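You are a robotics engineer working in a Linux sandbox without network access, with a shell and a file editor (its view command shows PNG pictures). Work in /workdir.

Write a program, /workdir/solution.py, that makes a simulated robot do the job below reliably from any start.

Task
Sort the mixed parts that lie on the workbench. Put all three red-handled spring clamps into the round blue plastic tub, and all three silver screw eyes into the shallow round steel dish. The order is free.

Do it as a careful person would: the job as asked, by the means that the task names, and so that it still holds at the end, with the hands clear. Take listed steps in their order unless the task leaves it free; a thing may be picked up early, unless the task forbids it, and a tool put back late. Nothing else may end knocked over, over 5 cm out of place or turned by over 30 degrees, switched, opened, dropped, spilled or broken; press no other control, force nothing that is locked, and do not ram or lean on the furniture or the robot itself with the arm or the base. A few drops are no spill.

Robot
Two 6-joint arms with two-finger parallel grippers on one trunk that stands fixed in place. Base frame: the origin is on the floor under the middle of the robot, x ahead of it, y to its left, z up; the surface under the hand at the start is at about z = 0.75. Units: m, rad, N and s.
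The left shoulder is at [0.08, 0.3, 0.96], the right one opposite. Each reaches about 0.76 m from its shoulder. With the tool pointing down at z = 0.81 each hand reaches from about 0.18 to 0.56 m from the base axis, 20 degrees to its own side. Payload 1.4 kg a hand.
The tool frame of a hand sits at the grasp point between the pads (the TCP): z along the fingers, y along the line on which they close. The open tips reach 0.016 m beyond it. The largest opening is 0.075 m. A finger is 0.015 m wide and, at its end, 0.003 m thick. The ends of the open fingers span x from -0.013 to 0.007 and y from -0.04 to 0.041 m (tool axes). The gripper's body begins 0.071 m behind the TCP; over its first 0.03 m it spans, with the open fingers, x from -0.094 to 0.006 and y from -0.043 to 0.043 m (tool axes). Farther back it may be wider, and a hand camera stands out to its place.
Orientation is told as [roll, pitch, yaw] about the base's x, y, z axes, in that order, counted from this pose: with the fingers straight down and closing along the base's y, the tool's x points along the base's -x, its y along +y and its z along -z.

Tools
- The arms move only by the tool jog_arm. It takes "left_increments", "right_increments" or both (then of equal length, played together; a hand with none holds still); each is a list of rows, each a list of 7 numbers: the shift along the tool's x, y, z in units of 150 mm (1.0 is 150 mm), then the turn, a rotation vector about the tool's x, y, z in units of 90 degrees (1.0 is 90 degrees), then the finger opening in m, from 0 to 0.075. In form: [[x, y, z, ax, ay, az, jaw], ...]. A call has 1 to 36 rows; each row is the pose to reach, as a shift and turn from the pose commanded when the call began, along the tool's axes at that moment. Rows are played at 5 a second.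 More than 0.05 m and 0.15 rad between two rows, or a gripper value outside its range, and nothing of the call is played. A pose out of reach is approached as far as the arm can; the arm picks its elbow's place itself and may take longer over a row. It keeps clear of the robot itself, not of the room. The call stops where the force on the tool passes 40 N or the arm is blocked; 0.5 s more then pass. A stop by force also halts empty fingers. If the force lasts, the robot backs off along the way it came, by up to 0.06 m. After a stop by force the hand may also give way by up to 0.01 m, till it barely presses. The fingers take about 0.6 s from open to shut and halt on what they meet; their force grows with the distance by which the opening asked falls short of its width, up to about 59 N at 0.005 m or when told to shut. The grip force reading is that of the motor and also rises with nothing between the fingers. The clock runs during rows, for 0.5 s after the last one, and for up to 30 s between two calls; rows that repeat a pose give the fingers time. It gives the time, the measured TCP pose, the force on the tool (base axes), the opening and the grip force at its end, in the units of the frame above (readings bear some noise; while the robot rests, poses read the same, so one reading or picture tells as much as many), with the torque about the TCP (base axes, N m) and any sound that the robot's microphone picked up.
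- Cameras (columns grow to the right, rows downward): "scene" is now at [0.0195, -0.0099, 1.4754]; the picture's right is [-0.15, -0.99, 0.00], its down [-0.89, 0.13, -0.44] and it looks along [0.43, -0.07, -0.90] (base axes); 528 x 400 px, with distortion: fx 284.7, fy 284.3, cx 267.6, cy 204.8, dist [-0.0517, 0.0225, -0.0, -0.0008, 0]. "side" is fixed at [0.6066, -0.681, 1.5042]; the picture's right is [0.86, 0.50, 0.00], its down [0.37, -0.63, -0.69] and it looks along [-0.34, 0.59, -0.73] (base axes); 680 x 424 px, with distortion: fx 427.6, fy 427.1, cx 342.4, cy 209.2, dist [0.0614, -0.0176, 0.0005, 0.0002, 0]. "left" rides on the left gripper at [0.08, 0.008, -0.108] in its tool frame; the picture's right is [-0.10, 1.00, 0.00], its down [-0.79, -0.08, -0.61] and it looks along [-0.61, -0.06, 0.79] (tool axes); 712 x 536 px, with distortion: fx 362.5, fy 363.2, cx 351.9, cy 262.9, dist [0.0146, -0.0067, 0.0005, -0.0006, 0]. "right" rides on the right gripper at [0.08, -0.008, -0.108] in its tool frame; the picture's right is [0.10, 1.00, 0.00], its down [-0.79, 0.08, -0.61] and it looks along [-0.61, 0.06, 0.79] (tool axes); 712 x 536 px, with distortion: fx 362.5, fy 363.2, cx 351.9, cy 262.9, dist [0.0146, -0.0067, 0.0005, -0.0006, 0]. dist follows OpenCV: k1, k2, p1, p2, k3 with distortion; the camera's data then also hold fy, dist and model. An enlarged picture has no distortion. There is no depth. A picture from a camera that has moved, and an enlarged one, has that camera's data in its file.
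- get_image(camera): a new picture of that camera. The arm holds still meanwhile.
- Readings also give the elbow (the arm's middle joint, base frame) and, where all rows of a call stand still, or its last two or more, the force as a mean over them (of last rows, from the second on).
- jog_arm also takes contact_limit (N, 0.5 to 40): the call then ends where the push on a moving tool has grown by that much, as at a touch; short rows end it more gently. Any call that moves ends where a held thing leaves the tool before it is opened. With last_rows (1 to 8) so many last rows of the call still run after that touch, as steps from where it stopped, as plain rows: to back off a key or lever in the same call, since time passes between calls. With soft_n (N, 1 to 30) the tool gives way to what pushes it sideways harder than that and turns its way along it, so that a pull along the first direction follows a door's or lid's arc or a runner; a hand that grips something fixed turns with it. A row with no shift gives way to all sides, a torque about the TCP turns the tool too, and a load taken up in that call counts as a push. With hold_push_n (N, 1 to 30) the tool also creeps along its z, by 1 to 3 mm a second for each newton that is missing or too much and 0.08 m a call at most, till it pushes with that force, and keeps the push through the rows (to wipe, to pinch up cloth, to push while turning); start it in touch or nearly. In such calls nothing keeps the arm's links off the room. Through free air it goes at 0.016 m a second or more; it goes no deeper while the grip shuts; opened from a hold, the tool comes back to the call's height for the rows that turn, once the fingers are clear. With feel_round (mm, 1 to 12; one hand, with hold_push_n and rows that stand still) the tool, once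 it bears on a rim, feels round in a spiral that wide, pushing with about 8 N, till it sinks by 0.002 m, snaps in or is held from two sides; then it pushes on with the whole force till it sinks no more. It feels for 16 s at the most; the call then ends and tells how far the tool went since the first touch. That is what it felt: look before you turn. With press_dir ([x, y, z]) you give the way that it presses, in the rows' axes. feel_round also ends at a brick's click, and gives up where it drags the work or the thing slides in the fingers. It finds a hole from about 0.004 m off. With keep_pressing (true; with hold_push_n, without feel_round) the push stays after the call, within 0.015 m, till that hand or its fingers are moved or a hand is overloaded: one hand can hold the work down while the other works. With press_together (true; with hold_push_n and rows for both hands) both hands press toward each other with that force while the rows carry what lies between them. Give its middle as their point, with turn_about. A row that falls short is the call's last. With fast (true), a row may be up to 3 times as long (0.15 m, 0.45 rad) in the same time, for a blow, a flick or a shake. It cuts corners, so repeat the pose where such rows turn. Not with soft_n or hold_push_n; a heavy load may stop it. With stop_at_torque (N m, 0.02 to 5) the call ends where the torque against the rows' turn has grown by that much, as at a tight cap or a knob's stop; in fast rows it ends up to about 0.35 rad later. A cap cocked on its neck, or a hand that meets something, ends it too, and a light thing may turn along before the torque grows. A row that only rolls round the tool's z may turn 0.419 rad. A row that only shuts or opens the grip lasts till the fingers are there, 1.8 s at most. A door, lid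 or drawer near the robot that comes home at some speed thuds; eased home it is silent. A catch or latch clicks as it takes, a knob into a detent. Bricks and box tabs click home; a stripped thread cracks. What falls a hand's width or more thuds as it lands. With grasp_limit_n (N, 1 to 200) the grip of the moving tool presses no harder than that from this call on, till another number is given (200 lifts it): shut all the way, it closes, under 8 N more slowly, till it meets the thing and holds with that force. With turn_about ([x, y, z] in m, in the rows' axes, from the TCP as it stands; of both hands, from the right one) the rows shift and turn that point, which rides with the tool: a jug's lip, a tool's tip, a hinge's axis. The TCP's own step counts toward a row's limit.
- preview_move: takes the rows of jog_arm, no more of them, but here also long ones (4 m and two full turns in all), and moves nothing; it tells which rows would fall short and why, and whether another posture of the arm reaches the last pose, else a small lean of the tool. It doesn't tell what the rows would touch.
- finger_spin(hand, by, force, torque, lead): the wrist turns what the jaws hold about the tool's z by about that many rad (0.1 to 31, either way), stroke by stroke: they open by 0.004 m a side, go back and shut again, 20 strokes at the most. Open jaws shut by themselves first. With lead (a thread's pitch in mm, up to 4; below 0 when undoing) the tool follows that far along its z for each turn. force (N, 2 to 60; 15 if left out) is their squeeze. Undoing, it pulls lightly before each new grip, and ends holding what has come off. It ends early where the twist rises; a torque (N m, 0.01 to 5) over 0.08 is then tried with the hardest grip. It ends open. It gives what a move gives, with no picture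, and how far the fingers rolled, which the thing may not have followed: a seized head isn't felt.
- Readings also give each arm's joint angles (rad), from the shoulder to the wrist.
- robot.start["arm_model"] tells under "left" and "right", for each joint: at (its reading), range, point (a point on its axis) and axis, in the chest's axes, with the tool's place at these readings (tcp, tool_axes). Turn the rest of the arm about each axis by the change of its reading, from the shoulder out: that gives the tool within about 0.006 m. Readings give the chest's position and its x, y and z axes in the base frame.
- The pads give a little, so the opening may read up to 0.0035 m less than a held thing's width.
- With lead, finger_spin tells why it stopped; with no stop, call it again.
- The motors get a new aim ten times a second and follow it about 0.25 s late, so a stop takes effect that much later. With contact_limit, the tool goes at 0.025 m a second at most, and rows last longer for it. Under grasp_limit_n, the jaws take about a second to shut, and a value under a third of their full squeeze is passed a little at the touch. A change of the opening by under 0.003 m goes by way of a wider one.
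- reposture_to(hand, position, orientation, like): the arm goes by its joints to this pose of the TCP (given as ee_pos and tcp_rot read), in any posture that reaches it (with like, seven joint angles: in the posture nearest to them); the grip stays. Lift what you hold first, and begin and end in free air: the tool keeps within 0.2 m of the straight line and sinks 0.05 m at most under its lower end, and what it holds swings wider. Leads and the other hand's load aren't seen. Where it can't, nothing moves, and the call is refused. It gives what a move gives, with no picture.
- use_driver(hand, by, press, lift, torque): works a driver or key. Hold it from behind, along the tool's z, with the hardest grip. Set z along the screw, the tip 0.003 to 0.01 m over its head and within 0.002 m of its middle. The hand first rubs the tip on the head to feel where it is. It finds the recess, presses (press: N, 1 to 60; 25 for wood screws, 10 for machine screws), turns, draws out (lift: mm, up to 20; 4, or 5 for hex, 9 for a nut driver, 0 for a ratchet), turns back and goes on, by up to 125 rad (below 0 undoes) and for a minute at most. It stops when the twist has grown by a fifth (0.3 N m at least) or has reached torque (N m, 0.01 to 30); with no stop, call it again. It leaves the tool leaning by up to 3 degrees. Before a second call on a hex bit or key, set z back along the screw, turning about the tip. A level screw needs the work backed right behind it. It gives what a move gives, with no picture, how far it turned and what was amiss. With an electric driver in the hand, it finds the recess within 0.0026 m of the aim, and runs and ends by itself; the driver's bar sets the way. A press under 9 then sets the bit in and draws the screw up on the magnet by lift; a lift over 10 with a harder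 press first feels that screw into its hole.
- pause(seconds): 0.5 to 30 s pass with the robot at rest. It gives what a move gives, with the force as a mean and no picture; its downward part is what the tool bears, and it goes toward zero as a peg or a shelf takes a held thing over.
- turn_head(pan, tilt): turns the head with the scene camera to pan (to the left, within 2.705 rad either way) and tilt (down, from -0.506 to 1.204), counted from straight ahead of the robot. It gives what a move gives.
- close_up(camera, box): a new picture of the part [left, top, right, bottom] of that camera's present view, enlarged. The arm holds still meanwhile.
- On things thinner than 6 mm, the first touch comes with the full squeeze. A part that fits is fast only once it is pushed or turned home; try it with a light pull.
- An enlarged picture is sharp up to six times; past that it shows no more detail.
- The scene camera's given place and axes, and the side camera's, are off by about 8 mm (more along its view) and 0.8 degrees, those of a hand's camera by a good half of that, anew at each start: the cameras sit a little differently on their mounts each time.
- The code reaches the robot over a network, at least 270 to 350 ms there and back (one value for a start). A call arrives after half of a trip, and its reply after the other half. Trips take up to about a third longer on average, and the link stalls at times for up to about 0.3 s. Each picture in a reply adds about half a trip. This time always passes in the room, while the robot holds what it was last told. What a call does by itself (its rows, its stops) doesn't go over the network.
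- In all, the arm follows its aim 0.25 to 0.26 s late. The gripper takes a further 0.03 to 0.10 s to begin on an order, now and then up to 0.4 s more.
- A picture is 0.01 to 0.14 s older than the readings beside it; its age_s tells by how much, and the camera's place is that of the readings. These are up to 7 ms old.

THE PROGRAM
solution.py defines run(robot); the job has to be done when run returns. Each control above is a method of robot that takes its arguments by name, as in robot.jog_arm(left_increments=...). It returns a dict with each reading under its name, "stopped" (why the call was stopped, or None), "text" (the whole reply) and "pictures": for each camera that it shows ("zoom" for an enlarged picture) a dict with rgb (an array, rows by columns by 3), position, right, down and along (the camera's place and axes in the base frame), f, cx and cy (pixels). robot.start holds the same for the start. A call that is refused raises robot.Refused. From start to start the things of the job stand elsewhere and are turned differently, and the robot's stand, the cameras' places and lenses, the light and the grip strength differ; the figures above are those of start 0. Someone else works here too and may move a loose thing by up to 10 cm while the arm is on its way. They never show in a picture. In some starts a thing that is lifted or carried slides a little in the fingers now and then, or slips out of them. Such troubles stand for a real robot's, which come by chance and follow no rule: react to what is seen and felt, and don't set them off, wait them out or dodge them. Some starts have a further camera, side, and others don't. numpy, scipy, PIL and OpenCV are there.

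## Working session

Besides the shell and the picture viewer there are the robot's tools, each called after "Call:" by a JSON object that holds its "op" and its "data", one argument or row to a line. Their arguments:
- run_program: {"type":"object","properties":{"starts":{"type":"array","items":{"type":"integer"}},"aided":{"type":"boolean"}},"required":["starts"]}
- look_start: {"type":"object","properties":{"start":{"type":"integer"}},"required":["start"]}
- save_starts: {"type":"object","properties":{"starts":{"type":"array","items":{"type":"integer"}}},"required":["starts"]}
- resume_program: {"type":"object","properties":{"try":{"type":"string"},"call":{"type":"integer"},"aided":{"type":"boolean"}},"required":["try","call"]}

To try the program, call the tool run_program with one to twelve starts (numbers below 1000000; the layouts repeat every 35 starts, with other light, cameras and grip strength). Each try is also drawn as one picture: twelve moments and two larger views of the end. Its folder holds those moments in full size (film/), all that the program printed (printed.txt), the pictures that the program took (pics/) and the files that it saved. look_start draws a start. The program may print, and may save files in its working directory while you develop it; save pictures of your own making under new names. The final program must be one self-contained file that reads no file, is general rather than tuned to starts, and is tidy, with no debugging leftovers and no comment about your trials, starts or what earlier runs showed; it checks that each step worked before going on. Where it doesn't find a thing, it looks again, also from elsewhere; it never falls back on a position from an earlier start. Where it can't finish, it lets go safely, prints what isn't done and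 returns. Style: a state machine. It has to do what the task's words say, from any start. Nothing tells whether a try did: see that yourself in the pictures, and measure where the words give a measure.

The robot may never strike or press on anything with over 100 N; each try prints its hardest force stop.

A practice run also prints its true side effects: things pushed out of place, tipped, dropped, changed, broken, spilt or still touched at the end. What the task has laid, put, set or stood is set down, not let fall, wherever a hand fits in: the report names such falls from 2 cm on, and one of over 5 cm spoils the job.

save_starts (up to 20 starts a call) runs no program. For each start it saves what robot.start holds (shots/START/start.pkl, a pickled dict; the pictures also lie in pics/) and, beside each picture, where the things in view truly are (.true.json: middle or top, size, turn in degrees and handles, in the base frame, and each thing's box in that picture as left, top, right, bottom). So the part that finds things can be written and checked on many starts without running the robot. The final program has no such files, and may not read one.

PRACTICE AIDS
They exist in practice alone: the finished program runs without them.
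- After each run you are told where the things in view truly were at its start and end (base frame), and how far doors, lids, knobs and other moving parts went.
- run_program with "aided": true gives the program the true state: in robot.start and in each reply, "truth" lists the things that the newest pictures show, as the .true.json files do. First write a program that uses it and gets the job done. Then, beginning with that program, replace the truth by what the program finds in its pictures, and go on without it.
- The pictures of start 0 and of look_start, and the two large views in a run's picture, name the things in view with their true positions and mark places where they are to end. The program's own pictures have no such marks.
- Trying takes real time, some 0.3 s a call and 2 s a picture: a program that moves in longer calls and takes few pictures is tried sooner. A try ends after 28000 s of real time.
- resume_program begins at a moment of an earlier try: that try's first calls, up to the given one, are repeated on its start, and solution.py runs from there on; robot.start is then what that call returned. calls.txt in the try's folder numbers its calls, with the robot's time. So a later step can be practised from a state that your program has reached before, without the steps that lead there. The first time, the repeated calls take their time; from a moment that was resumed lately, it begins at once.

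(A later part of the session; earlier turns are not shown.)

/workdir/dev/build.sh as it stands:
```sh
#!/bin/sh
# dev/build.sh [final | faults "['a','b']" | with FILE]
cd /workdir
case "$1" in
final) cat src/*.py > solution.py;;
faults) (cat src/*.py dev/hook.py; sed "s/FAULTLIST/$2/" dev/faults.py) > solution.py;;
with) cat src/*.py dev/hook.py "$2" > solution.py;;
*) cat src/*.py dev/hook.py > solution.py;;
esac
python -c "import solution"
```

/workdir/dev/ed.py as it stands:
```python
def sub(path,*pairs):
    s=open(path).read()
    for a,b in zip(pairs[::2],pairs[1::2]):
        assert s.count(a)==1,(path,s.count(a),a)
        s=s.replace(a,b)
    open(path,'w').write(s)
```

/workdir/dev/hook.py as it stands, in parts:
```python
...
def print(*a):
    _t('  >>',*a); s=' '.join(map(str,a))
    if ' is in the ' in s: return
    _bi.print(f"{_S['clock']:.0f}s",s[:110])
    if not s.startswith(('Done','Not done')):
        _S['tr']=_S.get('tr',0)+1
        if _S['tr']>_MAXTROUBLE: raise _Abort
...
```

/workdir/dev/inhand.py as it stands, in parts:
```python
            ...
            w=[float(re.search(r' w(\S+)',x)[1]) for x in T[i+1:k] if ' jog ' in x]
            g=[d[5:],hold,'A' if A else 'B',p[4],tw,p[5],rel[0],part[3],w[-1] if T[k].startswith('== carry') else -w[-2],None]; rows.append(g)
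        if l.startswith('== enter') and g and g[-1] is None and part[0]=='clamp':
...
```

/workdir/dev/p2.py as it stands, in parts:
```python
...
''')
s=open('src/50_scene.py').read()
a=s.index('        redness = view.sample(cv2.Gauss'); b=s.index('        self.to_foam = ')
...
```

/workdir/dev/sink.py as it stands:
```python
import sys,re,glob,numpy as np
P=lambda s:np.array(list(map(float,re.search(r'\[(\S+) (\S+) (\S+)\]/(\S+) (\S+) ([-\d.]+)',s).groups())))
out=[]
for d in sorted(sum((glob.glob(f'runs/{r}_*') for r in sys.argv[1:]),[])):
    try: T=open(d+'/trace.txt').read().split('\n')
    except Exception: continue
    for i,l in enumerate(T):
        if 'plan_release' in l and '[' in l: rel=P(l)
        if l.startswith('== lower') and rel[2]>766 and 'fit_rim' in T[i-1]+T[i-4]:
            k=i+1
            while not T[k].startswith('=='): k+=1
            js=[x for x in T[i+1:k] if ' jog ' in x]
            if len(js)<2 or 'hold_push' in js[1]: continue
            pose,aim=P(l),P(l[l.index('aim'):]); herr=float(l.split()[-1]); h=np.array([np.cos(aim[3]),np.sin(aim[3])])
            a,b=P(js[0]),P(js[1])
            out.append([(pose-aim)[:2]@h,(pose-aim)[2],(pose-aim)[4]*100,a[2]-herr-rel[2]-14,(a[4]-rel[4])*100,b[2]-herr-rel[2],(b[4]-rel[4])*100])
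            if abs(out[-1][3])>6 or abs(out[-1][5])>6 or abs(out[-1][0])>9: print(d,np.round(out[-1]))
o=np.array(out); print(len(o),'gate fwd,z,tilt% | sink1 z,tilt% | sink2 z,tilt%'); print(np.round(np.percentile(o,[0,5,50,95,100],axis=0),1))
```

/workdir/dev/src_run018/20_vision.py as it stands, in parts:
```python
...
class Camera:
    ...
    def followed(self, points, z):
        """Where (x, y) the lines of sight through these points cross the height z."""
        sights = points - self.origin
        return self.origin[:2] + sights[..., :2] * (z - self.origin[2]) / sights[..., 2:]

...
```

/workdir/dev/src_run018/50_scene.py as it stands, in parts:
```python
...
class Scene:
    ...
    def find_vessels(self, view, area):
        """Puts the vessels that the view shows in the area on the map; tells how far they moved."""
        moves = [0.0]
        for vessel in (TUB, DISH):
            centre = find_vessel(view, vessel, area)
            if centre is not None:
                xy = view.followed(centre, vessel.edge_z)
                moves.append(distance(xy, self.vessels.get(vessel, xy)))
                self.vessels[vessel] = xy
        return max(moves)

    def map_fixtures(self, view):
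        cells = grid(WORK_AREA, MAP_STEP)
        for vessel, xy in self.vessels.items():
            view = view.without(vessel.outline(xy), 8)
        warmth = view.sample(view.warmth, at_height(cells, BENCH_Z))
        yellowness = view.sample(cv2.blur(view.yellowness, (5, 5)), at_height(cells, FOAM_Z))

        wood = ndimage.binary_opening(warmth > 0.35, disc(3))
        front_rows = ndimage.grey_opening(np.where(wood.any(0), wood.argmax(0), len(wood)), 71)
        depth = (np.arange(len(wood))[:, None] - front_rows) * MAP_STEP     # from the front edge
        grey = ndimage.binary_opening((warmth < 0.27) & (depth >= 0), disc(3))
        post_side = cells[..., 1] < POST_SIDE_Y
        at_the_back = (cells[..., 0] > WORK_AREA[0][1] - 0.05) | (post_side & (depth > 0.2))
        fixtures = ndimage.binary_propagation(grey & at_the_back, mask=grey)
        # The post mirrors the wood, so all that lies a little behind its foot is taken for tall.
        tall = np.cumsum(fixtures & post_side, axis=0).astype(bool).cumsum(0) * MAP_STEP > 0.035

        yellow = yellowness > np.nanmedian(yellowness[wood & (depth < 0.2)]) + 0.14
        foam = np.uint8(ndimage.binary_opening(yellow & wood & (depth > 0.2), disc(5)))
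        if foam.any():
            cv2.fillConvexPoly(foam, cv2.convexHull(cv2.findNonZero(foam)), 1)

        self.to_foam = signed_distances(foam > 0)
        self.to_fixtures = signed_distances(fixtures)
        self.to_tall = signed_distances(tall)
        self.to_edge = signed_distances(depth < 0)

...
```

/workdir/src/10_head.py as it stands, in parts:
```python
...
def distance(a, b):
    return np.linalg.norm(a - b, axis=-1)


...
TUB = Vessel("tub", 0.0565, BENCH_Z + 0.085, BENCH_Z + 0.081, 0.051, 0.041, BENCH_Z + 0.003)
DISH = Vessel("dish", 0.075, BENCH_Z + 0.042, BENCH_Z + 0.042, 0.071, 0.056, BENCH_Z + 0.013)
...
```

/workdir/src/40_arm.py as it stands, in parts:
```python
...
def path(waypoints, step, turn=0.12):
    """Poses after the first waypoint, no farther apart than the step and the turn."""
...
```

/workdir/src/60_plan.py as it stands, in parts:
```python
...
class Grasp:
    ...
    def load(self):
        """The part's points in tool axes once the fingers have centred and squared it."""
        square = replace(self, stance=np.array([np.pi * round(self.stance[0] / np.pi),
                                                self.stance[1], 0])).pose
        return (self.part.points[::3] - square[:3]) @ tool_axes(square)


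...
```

```bash
cd /workdir; sed -i 's/else -w\[-2\],None/else -w[max(-2,-len(w))],None/' dev/inhand.py; sed -n '/== survey t=33/,/== set_aside/p' runs/021_start57/trace.txt | grep "dish\|== \|plan_rel\|'tub', '" | cut -c1-120 | tail -22;  grep -A1 "== set_aside" runs/021_start57/trace.txt | cut -c1-100; echo; grep -v 'find_vessel\|get_image\|preview' runs/021_start57/trace.txt | sed -n '/== grip t=3[0-9] /,/== carry/p' | cut -c1-260 | head -14
```

```text
== survey t=339 right pose [472 -152 870]/0.35 0.32 -0.00 aim [473 -149 880]/0.35 0.33 -0.00 herr -5.2
     find_vessel ('tub', '[465 -157 826]') 0.1s
     find_vessel ('dish', '[372 33 787]') 0.1s
== choose t=344 right pose [130 -549 980]/-1.31 0.01 -0.00 aim [130 -550 980]/-1.30 0.00 0.00 herr -5.2
     plan_release ('[479 -150 774]/0.34 0.46 0.00', 2.77) 0.2s
     plan_release ('[478 -174 786]/-0.85 0.70 0.00', 4.25) 0.2s
     plan_release ('[462 -156 774]/0.34 0.34 0.00', 3.19) 0.2s
== approach t=344 right pose [130 -549 980]/-1.31 0.01 -0.00 aim [130 -550 980]/-1.30 0.00 0.00 herr -5.2
     find_vessel ('dish', '[547 -156 789]') 0.0s
== descend t=354 right pose [298 -194 876]/-0.15 0.57 0.15 aim [298 -193 875]/-0.15 0.58 0.15 herr -5.2
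     find_vessel ('dish', '[575 -157 782]') 0.0s
== grip t=368 right pose [393 -184 755]/-0.20 0.60 0.16 aim [390 -186 745]/-0.20 0.59 0.16 herr -7.5
== carry t=376 right pose [388 -188 872]/-0.20 0.57 0.14 aim [390 -186 875]/-0.20 0.58 0.15 herr -7.5
     plan_release ('[466 -157 786]/0.34 0.34 0.00', 5.11) 0.2s
     find_vessel ('tub', '[469 -153 831]') 0.0s
     plan_release None 0.1s
== set_aside t=379 right pose [464 -160 880]/0.33 0.35 -0.00 aim [466 -157 875]/0.34 0.34 0.00 herr -7.5
== set_aside t=45 right pose [325 158 854]/1.44 0.24 -0.01 aim [325 158 854]/1.44 0.24 -0.01 herr 0.
     plan_release ('[335 -140 750]/0.53 0.34 0.00', 1.21) 1.8s
--
== set_aside t=107 right pose [325 -152 871]/0.78 0.08 -0.14 aim [327 -149 875]/0.78 0.10 -0.15 herr
     plan_release ('[370 -0 750]/0.77 0.10 0.00', 0.08) 1.4s
--
== set_aside t=379 right pose [464 -160 880]/0.33 0.35 -0.00 aim [466 -157 875]/0.34 0.34 0.00 herr 
     plan_release ('[370 -0 750]/0.77 0.58 0.00', 0.08) 1.2s

== grip t=38 right pose [330 158 751]/1.44 0.23 -0.01 aim [328 159 741]/1.44 0.22 -0.00 herr 0.4
  21 40.5 jog r n2 [324 164 751]/1.45 0.23 0.00 F [-2 -2 6] w4.8   
  22 42.7 jog r n8 [325 161 833]/1.44 0.23 -0.00 F [1 2 -1] w4.8   {'right hand out of reach, approached as far as the arm can': "row 7 (row 7: the arm can't take that pose from this posture; short by 0.015 m and 0.0 rad)"}
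  >> Trouble in GRIP: the hand fell short of its goal
== recover t=43 right pose [325 161 832]/1.44 0.23 -0.00 aim [325 161 832]/1.44 0.23 -0.00 herr 0.4
  23 44.0 jog r n4 [325 159 844]/1.44 0.23 -0.00 F [-3 -3 0] w4.8   {'right hand out of reach, approached as far as the arm can': "row 2 (row 2: the arm can't take that pose from this posture; short by 0.014 m and 0.0 rad)"}
  >> Trouble in RECOVER: the hand fell short of its goal
== recover t=44 right pose [325 159 844]/1.44 0.23 -0.00 aim [325 159 844]/1.44 0.23 -0.00 herr 0.4
  24 45.2 jog r n3 [325 158 854]/1.44 0.24 -0.01 F [-3 -3 2] w4.8   {'right hand out of reach, approached as far as the arm can': "row 2 (row 2: the arm can't take that pose from this posture; short by 0.014 m and 0.0 rad)"}
== set_aside t=45 right pose [325 158 854]/1.44 0.24 -0.01 aim [325 158 854]/1.44 0.24 -0.01 herr 0.4
     plan_release ('[335 -140 750]/0.53 0.34 0.00', 1.21) 1.8s
  25 50.0 jog r n10 [335 -141 869]/0.53 0.32 -0.01 F [2 4 2] w4.8   
  26 52.5 jog r n8 [336 -142 799]/0.52 0.33 -0.01 F [0 1 3] w4.8   
== lower t=52 right pose [336 -142 798]/0.52 0.33 -0.01 aim [335 -140 800]/0.53 0.34 0.00 herr 0.4
```

```bash
cd /workdir; cat > dev/falsev.py <<'E'
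import pickle,glob,sys,numpy as np
N={'tub':'nut tub','dish':'steel parts dish'}; n=0
for d in sorted(sum((glob.glob(f'runs/{r}_*') for r in sys.argv[1:]),[])):
    try: L=pickle.load(open(d+'/log.pkl','rb'))
    except Exception: continue
    last={}
    for e in L:
        if e[0] in('call','start'):
            for t in e[-1].get('truth',[]): last[t['name']]=np.array(t['centre'][:2])
        if e[0]=='find_vessel' and e[4][2] is not None and len(set(N.values())&set(last))==2:
            n+=1; c=e[4][2]; err=np.linalg.norm(c[:2]-last[N[e[4][0]]])
            if err>.06:
                o=e[2]; at=o[:2]+(c-o)[:2]*(.831-o[2])/(c-o)[2]
                print(d[5:],L[e[1]][1],L[e[1]][2],e[4][0],np.round(c*1000),f'err {err*1000:.0f} sight-to-tub {np.linalg.norm(at-last["nut tub"])*1000:.0f}')
print(n,'sightings')
E
python3 dev/falsev.py 013 014 015 019 020 021
```

```text
015_start35 199 descend dish [ 447. -137.  802.] err 250 sight-to-tub 24
015_start35 204 descend dish [ 449. -139.  802.] err 252 sight-to-tub 24
019_start26 44 approach dish [573. -98. 779.] err 178 sight-to-tub 12
019_start26 86 descend dish [ 544. -117.  777.] err 177 sight-to-tub 13
019_start26 91 descend dish [ 543. -117.  778.] err 176 sight-to-tub 12
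020_start25 27 descend dish [ 528. -138.  779.] err 212 sight-to-tub 16
020_start28 187 descend dish [ 521. -169.  812.] err 174 sight-to-tub 25
020_start28 461 descend dish [ 538. -152.  778.] err 173 sight-to-tub 39
020_start28 500 descend dish [ 511. -158.  787.] err 158 sight-to-tub 46
020_start31 296 descend dish [ 580. -118.  807.] err 142 sight-to-tub 22
021_start57 42 descend dish [ 475. -167.  808.] err 229 sight-to-tub 36
021_start57 47 descend dish [ 477. -169.  807.] err 232 sight-to-tub 37
021_start57 180 approach dish [ 547. -156.  789.] err 260 sight-to-tub 32
021_start57 182 descend dish [ 575. -157.  782.] err 280 sight-to-tub 27
021_start61 194 descend dish [ 567. -101.  781.] err 176 sight-to-tub 19
021_start61 199 descend dish [ 575. -100.  785.] err 181 sight-to-tub 28
1092 sightings
```

```bash
cd /workdir; python3 - <<'E'
import sys; sys.path.insert(0,'dev')
from ed import sub
sub('src/50_scene.py',
'''            if centre is not None:
                xy = view.followed(centre, vessel.edge_z)
''','''            if centre is not None and not (vessel is DISH and self.shows_tub(view, centre)):
                xy = view.followed(centre, vessel.edge_z)
''',
'''    def map_fixtures(self, view):
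''','''    def shows_tub(self, view, point):
        """Whether the tub's mouth, which can pass for a dish behind it, is in line with a point."""
        return (TUB in self.vessels
                and distance(view.followed(point, TUB.edge_z), self.vessels[TUB]) < 0.07)

    def map_fixtures(self, view):
''')
E
dev/build.sh final; python3 dev/inhand.py 021; python3 dev/sink.py 021;  grep -v 'find_vessel\|get_image\|preview' runs/021_start57/trace.txt | grep -B12 -A1 "stayed between" | cut -c1-120
```

```text
021_start61 h0 B tilt 0.46 tw-0.01 ln 0.00 seen  0.5 s0.37 w 17.1 held -1
021_start65 h1 A tilt 0.08 tw-0.50 ln 0.17 seen 16.8 s0.47 w-15.5 held 
021_start65 h1 A tilt 0.10 tw-0.23 ln 0.15 seen 14.9 s0.31 w-19.1 held 
021_start62 h1 A tilt 0.22 tw-0.00 ln-0.00 seen 14.4 s0.42 w 12.0 held 20
021_start62 h1 A tilt 0.22 tw-0.01 ln 0.00 seen 14.1 s0.54 w 11.4 held 21
021_start57 h1 B tilt 0.10 tw 0.00 ln 0.00 seen 14.9 s0.79 w 11.1 held 20
021_start61 h1 B tilt 0.10 tw-0.02 ln 0.00 seen 15.3 s0.74 w 11.9 held 15
021_start65 h1 B tilt 0.10 tw 0.00 ln-0.00 seen 16.3 s0.83 w 10.6 held 15
021_start61 h1 B tilt 0.59 tw 0.02 ln-0.00 seen 24.6 s0.35 w -0.1 held 
021_start57 h1 B tilt 0.60 tw 0.00 ln 0.16 seen 24.9 s0.45 w  8.9 held 
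021_start65 h2 A tilt 0.10 tw-0.25 ln 0.15 seen-21.2 s0.84 w  2.4 held -20
021_start62 h2 A tilt 0.34 tw-0.25 ln 0.15 seen-23.5 s0.85 w  2.2 held -21
021_start61 h3 A tilt 0.10 tw 0.24 ln 0.00 seen-20.3 s0.72 w  2.7 held -26
021_start65 h3 B tilt 0.21 tw 0.25 ln-0.00 seen-17.0 s0.44 w  2.5 held -28
10 gate fwd,z,tilt% | sink1 z,tilt% | sink2 z,tilt%
[[ 0.   0.   0.  -2.5  0.  -1.6 -1. ]
 [ 0.3  0.4  0.4 -1.9  0.  -1.2 -0.6]
 [ 1.6  4.   1.  -0.3  0.  -0.2  0. ]
 [ 2.9 10.5  1.   0.7  0.   1.2  0.5]
 [ 3.2 11.   1.   0.7  0.   1.6  1. ]]
== enter t=235 left pose [378 62 877]/-0.63 0.11 0.01 aim [379 63 877]/-0.64 0.10 0.00 herr -4.3
  119 242.5 jog l n1 [380 62 870]/-0.63 0.11 0.00 F [-7 5 -2] w7.4   
     fit_rim [374 44] [374 44 792]
  121 245.7 jog l n9 [381 61 807]/-0.64 0.11 0.00 F [-2 1 2] w7.4   
     fit_rim [374 44] [377 42 792]
== lower t=246 left pose [381 60 812]/-0.64 0.11 0.01 aim [380 62 808]/-0.64 0.10 0.00 herr -4.8
  123 248.2 jog l n6 [385 61 779]/-0.64 0.10 -0.00 F [-3 0 2] w7.4   
  124 252.1 jog l n15 [383 59 773]/-0.64 0.10 -0.02 F [-3 0 7] w7.4 {'hold_push_n': 4}  
== let_go t=252 left pose [383 59 778]/-0.64 0.10 -0.02 aim [384 62 768]/-0.64 0.09 -0.01 herr -4.8
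  125 253.3 jog l n2 [383 60 767]/-0.64 0.09 -0.01 F [-1 -1 4] w16.9   
  126 255.6 jog l n7 [380 63 862]/-0.64 0.07 -0.01 F [-0 -0 -2] w16.4   
  127 257.0 jog l n2 [381 63 862]/-0.64 0.07 -0.01 F [0 -2 0] w9.8   
  >> screw eye: it stayed between the fingers
== carry t=257 left pose [381 63 867]/-0.64 0.07 -0.01 aim [384 62 880]/-0.64 0.09 -0.01 herr -4.8
```

```bash
cd /workdir && wc -l src/*.py solution.py && awk 'length > 100 {print FILENAME": "FNR}' src/*.py && cat dev/build.sh
```

```text
   170 src/10_head.py
   276 src/20_vision.py
    66 src/30_mount.py
   259 src/40_arm.py
   144 src/50_scene.py
   183 src/60_plan.py
   389 src/70_states.py
  1487 solution.py
  2974 total
#!/bin/sh
# dev/build.sh [final | faults "['a','b']" | with FILE]
cd /workdir
case "$1" in
final) cat src/*.py > solution.py;;
faults) (cat src/*.py dev/hook.py; sed "s/FAULTLIST/$2/" dev/faults.py) > solution.py;;
with) cat src/*.py dev/hook.py "$2" > solution.py;;
*) cat src/*.py dev/hook.py > solution.py;;
esac
python -c "import solution"
```

```bash
cd /workdir && cat src/10_head.py src/60_plan.py
```

```text
"""Sorts the spring clamps into the round blue tub and the screw eyes into the steel dish.

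The head camera maps the bench. The hand cameras, calibrated on the fingertips, guide the last
centimetres of each grasp and each set-down. A state machine checks every step and surveys the
bench again whenever something is not as expected. Units: m, rad, N; base frame unless noted.
"""
import copy
import enum
import functools
import itertools
from dataclasses import dataclass, replace

import cv2
import numpy as np
from scipy import ndimage
from scipy.optimize import least_squares, minimize
from scipy.spatial import cKDTree
from scipy.spatial.transform import Rotation

BENCH_Z = 0.75
FOAM_Z = BENCH_Z + 0.04
TRAVEL_Z = BENCH_Z + 0.125
WORK_AREA = ((0.18, 0.74), (-0.70, 0.60))
PARTS_OF_A_KIND = 3


def polyline(corners, step=0.002):
    """Evenly spaced points along a line through the corners."""
    corners = np.asarray(corners, float)
    run = np.r_[0, np.cumsum(np.linalg.norm(np.diff(corners, axis=0), axis=1))]
    at = np.linspace(0, run[-1], max(2, round(run[-1] / step) + 1))
    return np.column_stack([np.interp(at, run, column) for column in corners.T])


def heading(angle):
    return np.stack([np.cos(angle), np.sin(angle)], axis=-1)


def wrap(angle):
    return (angle + np.pi) % (2 * np.pi) - np.pi


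def distance(a, b):
    return np.linalg.norm(a - b, axis=-1)


def turned(points, angle):
    c, s = np.cos(angle), np.sin(angle)
    return points @ np.array([[c, s], [-s, c]])


def at_height(xy, z):
    xy = np.asarray(xy, float)
    return np.concatenate([xy, np.broadcast_to(z, xy.shape[:-1])[..., None]], axis=-1)


def rotation(vector):
    return Rotation.from_rotvec(vector).as_matrix()


def rotation_vector(matrix):
    return Rotation.from_matrix(matrix).as_rotvec()


# ----------------------------------------------------------------------------------------------
# The things of the job
# ----------------------------------------------------------------------------------------------

@dataclass(frozen=True)
class Vessel:
    name: str
    radius: float           # outside, at the rim
    rim_z: float
    edge_z: float           # where the rim's outer edge shows in pictures
    mouth_radius: float     # inside, at the rim
    floor_radius: float
    floor_z: float

    def outline(self, xy):
        ring = heading(np.linspace(0, 2 * np.pi, 48))
        return np.vstack([at_height(xy + self.radius * ring, self.rim_z),
                          at_height(xy + (self.floor_radius + 0.005) * ring, BENCH_Z)])


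TUB = Vessel("tub", 0.0565, BENCH_Z + 0.085, BENCH_Z + 0.081, 0.051, 0.041, BENCH_Z + 0.003)
DISH = Vessel("dish", 0.075, BENCH_Z + 0.042, BENCH_Z + 0.042, 0.071, 0.056, BENCH_Z + 0.013)


@dataclass(frozen=True)
class Hold:
    """A place on a part, in the part's frame, where the fingers can take it."""
    xy: tuple
    angle: float            # of the gripped faces against the part's axis
    leeway: float           # by how much the fingers may miss it along these faces
    openings: tuple         # of the fingers as they come down on it, the last just clear of it
    widths: tuple           # the least and the most that a good grip reads
    cost: float = 0.0


@dataclass(frozen=True, eq=False)
class Shape:
    """A part at rest, in its own frame: x along it, z up from what it lies on."""
    strokes: list           # runs of points (x, y, z) through its red or shiny pieces
    halo: float             # at this distance from them the bench shows
    holds: tuple            # the best comes first


def clamp_shapes():
    """An A with red handles and tips and the pivot at the origin: flat, and on one lever."""
    def wall(*corners):
        return np.vstack([at_height(polyline(corners), z) for z in (0.002, 0.005, 0.008, 0.011)])

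    flat = [wall((-0.0232, 0.0128 * side), (-0.0053, 0.0083 * side)) for side in (1, -1)]
    flat.append(wall((0.014, 0.003), (0.021, 0.0015), (0.021, -0.0015), (0.014, -0.003)))
    on_lever = rotation((0, 0.243, 0)) @ rotation((np.pi / 2, 0, 0))
    upright = [(stroke - (0, 0, 0.0065)) @ on_lever.T + (0, 0, 0.0083) for stroke in flat]
    # Behind the pivot the squeeze opens the clamp until its sides are parallel and hold firm.
    body = Hold((-0.005, 0), 0, 0.005, (0.05, 0.04, 0.0315), (0.0148, 0.024))
    edges = replace(body, widths=(0.008, 0.024))
    nose = Hold((0.016, 0), 0, 0.004, (0.028, 0.02, 0.016), (0.003, 0.014), 1.2)
    handles = [Hold((-0.0195, 0.012 * side), -0.25 * side, 0.004, (0.019, 0.015, 0.012),
                    (0.0012, 0.007), 1.2) for side in (1, -1)]
    return Shape(flat, 0.005, (body, nose, *handles)), Shape(upright, 0.005, (edges,))


def eye_shape():
    """A drop-shaped ring with the threaded shank along +x."""
    ring = np.array([-0.0245, 0]) + 0.0123 * heading(np.radians(np.linspace(60, 300, 25)))
    neck = (0.0015, 0)
    lines = [[neck, *ring[:5]], ring[4:21], [*ring[20:], neck], [neck, (0.02, 0)],
             [(0.02, 0), (0.037, 0)]]
    shank = Hold((0.014, 0), 0, 0.007, (0.036, 0.026, 0.018, 0.014), (0.0025, 0.009))
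    wire = Hold(ring[12], np.pi / 2, 0.005, (0.019, 0.016, 0.014), (0.0025, 0.009), 1.0)
    holds = (shank, replace(shank, xy=(0.028, 0), leeway=0.005, cost=0.6), wire,
             replace(wire, xy=ring[3], angle=0), replace(wire, xy=ring[21], angle=0))
    return Shape([at_height(polyline(line), 0.004) for line in lines], 0.0075, holds)


@dataclass(frozen=True, eq=False)
class Kind:
    name: str
    vessel: Vessel
    shapes: tuple           # the usual way of lying comes first
    height: float
    scores: tuple           # of a match that is worth a closer look, and of a sure one


CLAMP = Kind("spring clamp", TUB, clamp_shapes(), 0.012, (0.25, 0.42))
EYE = Kind("screw eye", DISH, (eye_shape(),), 0.008, (0.5, 0.8))
KINDS = (CLAMP, EYE)


@dataclass(frozen=True, eq=False)
class Part:
    kind: Kind
    shape: Shape
    xy: np.ndarray
    yaw: float
    z: float                # height of what it lies on
    score: float = 1.0

    @property
    def points(self):
        return self.place(np.vstack(self.shape.strokes))

    def place(self, points):
        """Points of its shape in the base frame."""
        return at_height(self.xy + turned(points[:, :2], self.yaw), self.z + points[:, 2])


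# ----------------------------------------------------------------------------------------------
# Choosing how to take a part and how to set it down
# ----------------------------------------------------------------------------------------------

HOVER = 0.03
NEARBY = 0.16
SIGHT_LINE = polyline([(0, 0, -0.004), (0.08, 0, -0.124 - HOVER)], 0.01)
TILTS = (-0.3, -0.1, 0.1, 0.22, 0.34, 0.46, 0.58, 0.7)
STANCES = box(np.add.outer((0, np.pi), (0, 0.25, -0.25, 0.5, -0.5)).ravel(), TILTS[:-1],
              (0, 0.15, -0.15, 0.3, -0.3))


def shortage(gap, wanted):
    return (np.maximum(wanted - gap, 0) / wanted) ** 2


def cheapest(arm, costs, *pose_sets):
    """The index of the cheapest option whose poses the arm reaches with a little to spare."""
    order = np.argsort(costs)[:np.isfinite(costs).sum()]
    for first in range(0, len(order), 150):
        batch = order[first:first + 150]
        for poses in pose_sets:
            stretched = poses[batch]
            stretched[:, :2] += 0.018 * heading(arm.kinematics.bearing(stretched[:, :2]))
            batch = batch[arm.kinematics.reaches(stretched)] if len(batch) else batch
        if len(batch):
            return batch[0]
    return None


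@dataclass(frozen=True, eq=False)
class Grasp:
    arm: Arm
    part: Part
    hold: Hold
    stance: np.ndarray      # twist against the hold's faces, tilt and lean; or rows of these
    opening: float
    cost: float = 0.0

    @property
    def pose(self):
        """The hand's pose with the pads at the hold and the lowest corner on the surface."""
        twist, tilt, lean = self.stance.T
        xy = self.part.xy + turned(np.array(self.hold.xy), self.part.yaw)
        bearing = self.arm.kinematics.bearing(xy)
        yaw = bearing + wrap(self.part.yaw + self.hold.angle + twist - bearing)
        tips_ahead = self.part.kind.height * (np.tan(tilt) - 0.15)
        x, y = (xy + tips_ahead[..., None] * heading(yaw)).T
        z = (self.part.z + self.opening / 2 * np.abs(np.sin(lean))
             + TIP_CORNER * np.sin(np.maximum(tilt, 0)))
        return np.stack([x, y, z, yaw, tilt, lean], axis=-1)

    @property
    def look(self):
        return drawn_back(self.pose, self.part.z + TRAVEL_Z - BENCH_Z)

    @property
    def load(self):
        """The part's points in tool axes once the fingers have centred and squared it."""
        square = replace(self, stance=np.array([np.pi * round(self.stance[0] / np.pi),
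                                                self.stance[1], 0])).pose
        return (self.part.points[::3] - square[:3]) @ tool_axes(square)


def plan_hold(scene, arm, part, hold, biases, near):
    """The best way to take the part by this hold, given a bias for each of the stances."""
    twist, tilt, lean = STANCES.T
    inside = scene.vessel_at(part.xy)
    # A far vessel is reached with a tilted hand, in which the part should still be about level.
    to_vessel = distance(scene.vessels[part.kind.vessel], arm.kinematics.base)
    level_tilt = np.interp(to_vessel, (0.45, 0.52), (0.12, 0.32))
    # Fingers that are much tilted and also askew can squeeze a part out from between them.
    askew, overtilt = np.abs(np.sin(twist)), np.maximum(np.abs(tilt - 0.12) - 0.22, 0)
    plain = (biases + hold.cost + 1.2 * np.abs(tilt - level_tilt) + 8 * lean ** 2
             + 5 * askew ** 2 + 20 * overtilt ** 2 + 30 * overtilt * askew)
    options = [Grasp(arm, part, hold, STANCES, opening) for opening in hold.openings]
    costs = []
    for option in options:
        poses, cloud = option.pose, hand_cloud(option.opening)
        room = np.minimum(scene.room(poses, cloud, part.z, inside), scene.wrist_room(arm, poses))
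        cost = (plain + 70 * option.opening * np.abs(lean) + 3 * shortage(room, 0.018)
                + 1.5 * shortage(scene.room_by_parts(poses, cloud), 0.012)
                + 0.8 * (scene.room(poses, SIGHT_LINE, part.z, inside) < 0)
                + 0.15 * np.abs(poses[:, 3] - arm.kinematics.bearing(part.xy)))
        if near is not None:
            cost += 0.6 * np.abs(poses[:, 3:] - near[3:]).sum(1)
        costs.extend(np.where(room > -0.004, cost, np.inf))
    best = cheapest(arm, np.array(costs), np.vstack([option.pose for option in options]),
                    np.vstack([option.look for option in options]))
    if best is None:
        return None
    option, stance = divmod(best, len(STANCES))
    return replace(options[option], stance=STANCES[stance], cost=costs[best])


def plan_grasp(scene, arm, part, setbacks, near=None):
    """The best way for the arm to take the part, or None.

    Each setback makes another way likelier; near favours ways close to that pose."""
    dice = np.random.default_rng(setbacks)
    best = None
    for hold in part.shape.holds:
        biases = 0.5 * setbacks * (dice.random(len(STANCES)) + dice.random())
        if best is None or best.cost > hold.cost + 0.3:
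            grasp = plan_hold(scene, arm, part, hold, biases, near)
            if grasp and (best is None or grasp.cost < best.cost):
                best = grasp
    return best


@dataclass(frozen=True, eq=False)
class Release:
    vessel: Vessel          # None for the bench
    pose: np.ndarray
    cost: float

    @property
    def floor_z(self):
        return self.vessel.floor_z if self.vessel else BENCH_Z

    @property
    def look(self):
        return with_z(self.pose, TRAVEL_Z)


def plan_release(scene, grasp, vessel, spots, spot_costs, heights=(0,), tilts=TILTS[2:]):
    """The best pose for setting the held part down at one of the spots, or None."""
    arm = grasp.arm
    floor_z = vessel.floor_z if vessel else BENCH_Z
    options = box(range(len(spots)), heights, (0, 0.6, -0.6), tilts)
    spot, (height, turn, tilt) = options[:, 0].astype(int), options[:, 1:].T
    poses = np.column_stack([spots[spot], floor_z + height,
                             arm.kinematics.bearing(spots[spot]) + turn, tilt, 0 * tilt])
    cloud = np.vstack([hand_cloud(grasp.hold.openings[-1]), grasp.load])
    room = np.minimum(scene.room(poses, cloud, floor_z, vessel), scene.wrist_room(arm, poses))
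    costs = (spot_costs[spot] + 120 * height + np.abs(turn) + 0.5 * np.abs(tilt - grasp.stance[1])
             + shortage(room, 0.005) + 0.5 * shortage(room, 0.015)
             + 3 * shortage(scene.room_by_parts(poses, cloud), 0.02))
    costs[room < 0] = np.inf
    best = cheapest(arm, costs, poses, with_z(poses, TRAVEL_Z))
    return None if best is None else Release(vessel, poses[best], costs[best])


def plan_into_vessel(scene, grasp, count):
    """How to set the part down in its vessel, which holds count others."""
    vessel = grasp.part.kind.vessel
    centre = scene.vessels[vessel]
    bearing = grasp.arm.kinematics.bearing(centre)
    if vessel is TUB:
        # The gripper's body is wider than the tub, so the tips stop short of the floor.
        offsets = grid(((-0.012, 0.028), (0, 1e-3)), 0.002).reshape(-1, 2)
        lowest = np.interp(count, (0, 1, 2), (0.0185, 0.0215, 0.029))
        lane, heights, tilts = 0, lowest + np.array([0, 0.003, 0.006, 0.011]), TILTS[4:]
    else:
        offsets = grid(((-0.018, 0.019), (-0.018, 0.019)), 0.006).reshape(-1, 2)
        lane, heights, tilts = (0.018, -0.018, 0)[count % PARTS_OF_A_KIND], (0, 0.015), TILTS[2:]
    return plan_release(scene, grasp, vessel, centre + turned(offsets, bearing),
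                        15 * np.abs(offsets[:, 1] - lane), heights, tilts)


def plan_onto_bench(scene, grasp):
    """A free place on the bench, as far as possible within reach of both arms."""
    spots = grid(((0.3, 0.52), (-0.42, 0.43)), 0.035).reshape(-1, 2)
    spots = spots[scene.lookup(scene.to_edge, spots) > 0.05]
    crowding = shortage(scene.room(np.pad(at_height(spots, BENCH_Z), ((0, 0), (0, 3))),
                                   np.zeros((1, 3))), 0.07)
    return plan_release(scene, grasp, None, spots,
                        8 * distance(spots, np.array([0.36, 0])) + 4 * crowding)


def plan_lookout(scene, arm, xy):
    """A pose from which the arm's camera has a free view of the bench at xy, or None."""
    turn, tilt = box(np.linspace(-1.6, 1.6, 9), (-0.2, 0, 0.2, 0.4, 0.6)).T
    aimed = np.column_stack([np.tile([*xy, BENCH_Z], (len(turn), 1)),
                             arm.kinematics.bearing(xy) + turn, tilt, 0 * tilt])
    poses = drawn_back(aimed, TRAVEL_Z + 0.03)
    sight = polyline([(0, 0, -0.004), (0.08, 0, -0.28)], 0.01)
    room = np.minimum(scene.room(poses, hand_cloud(FULLY_OPEN)), scene.wrist_room(arm, poses))
    costs = 0.2 * np.abs(turn) + np.abs(tilt) + shortage(scene.room(aimed, sight), 0.02)
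    best = cheapest(arm, np.where(room > 0.025, costs, np.inf), poses)
    return None if best is None else poses[best]
```

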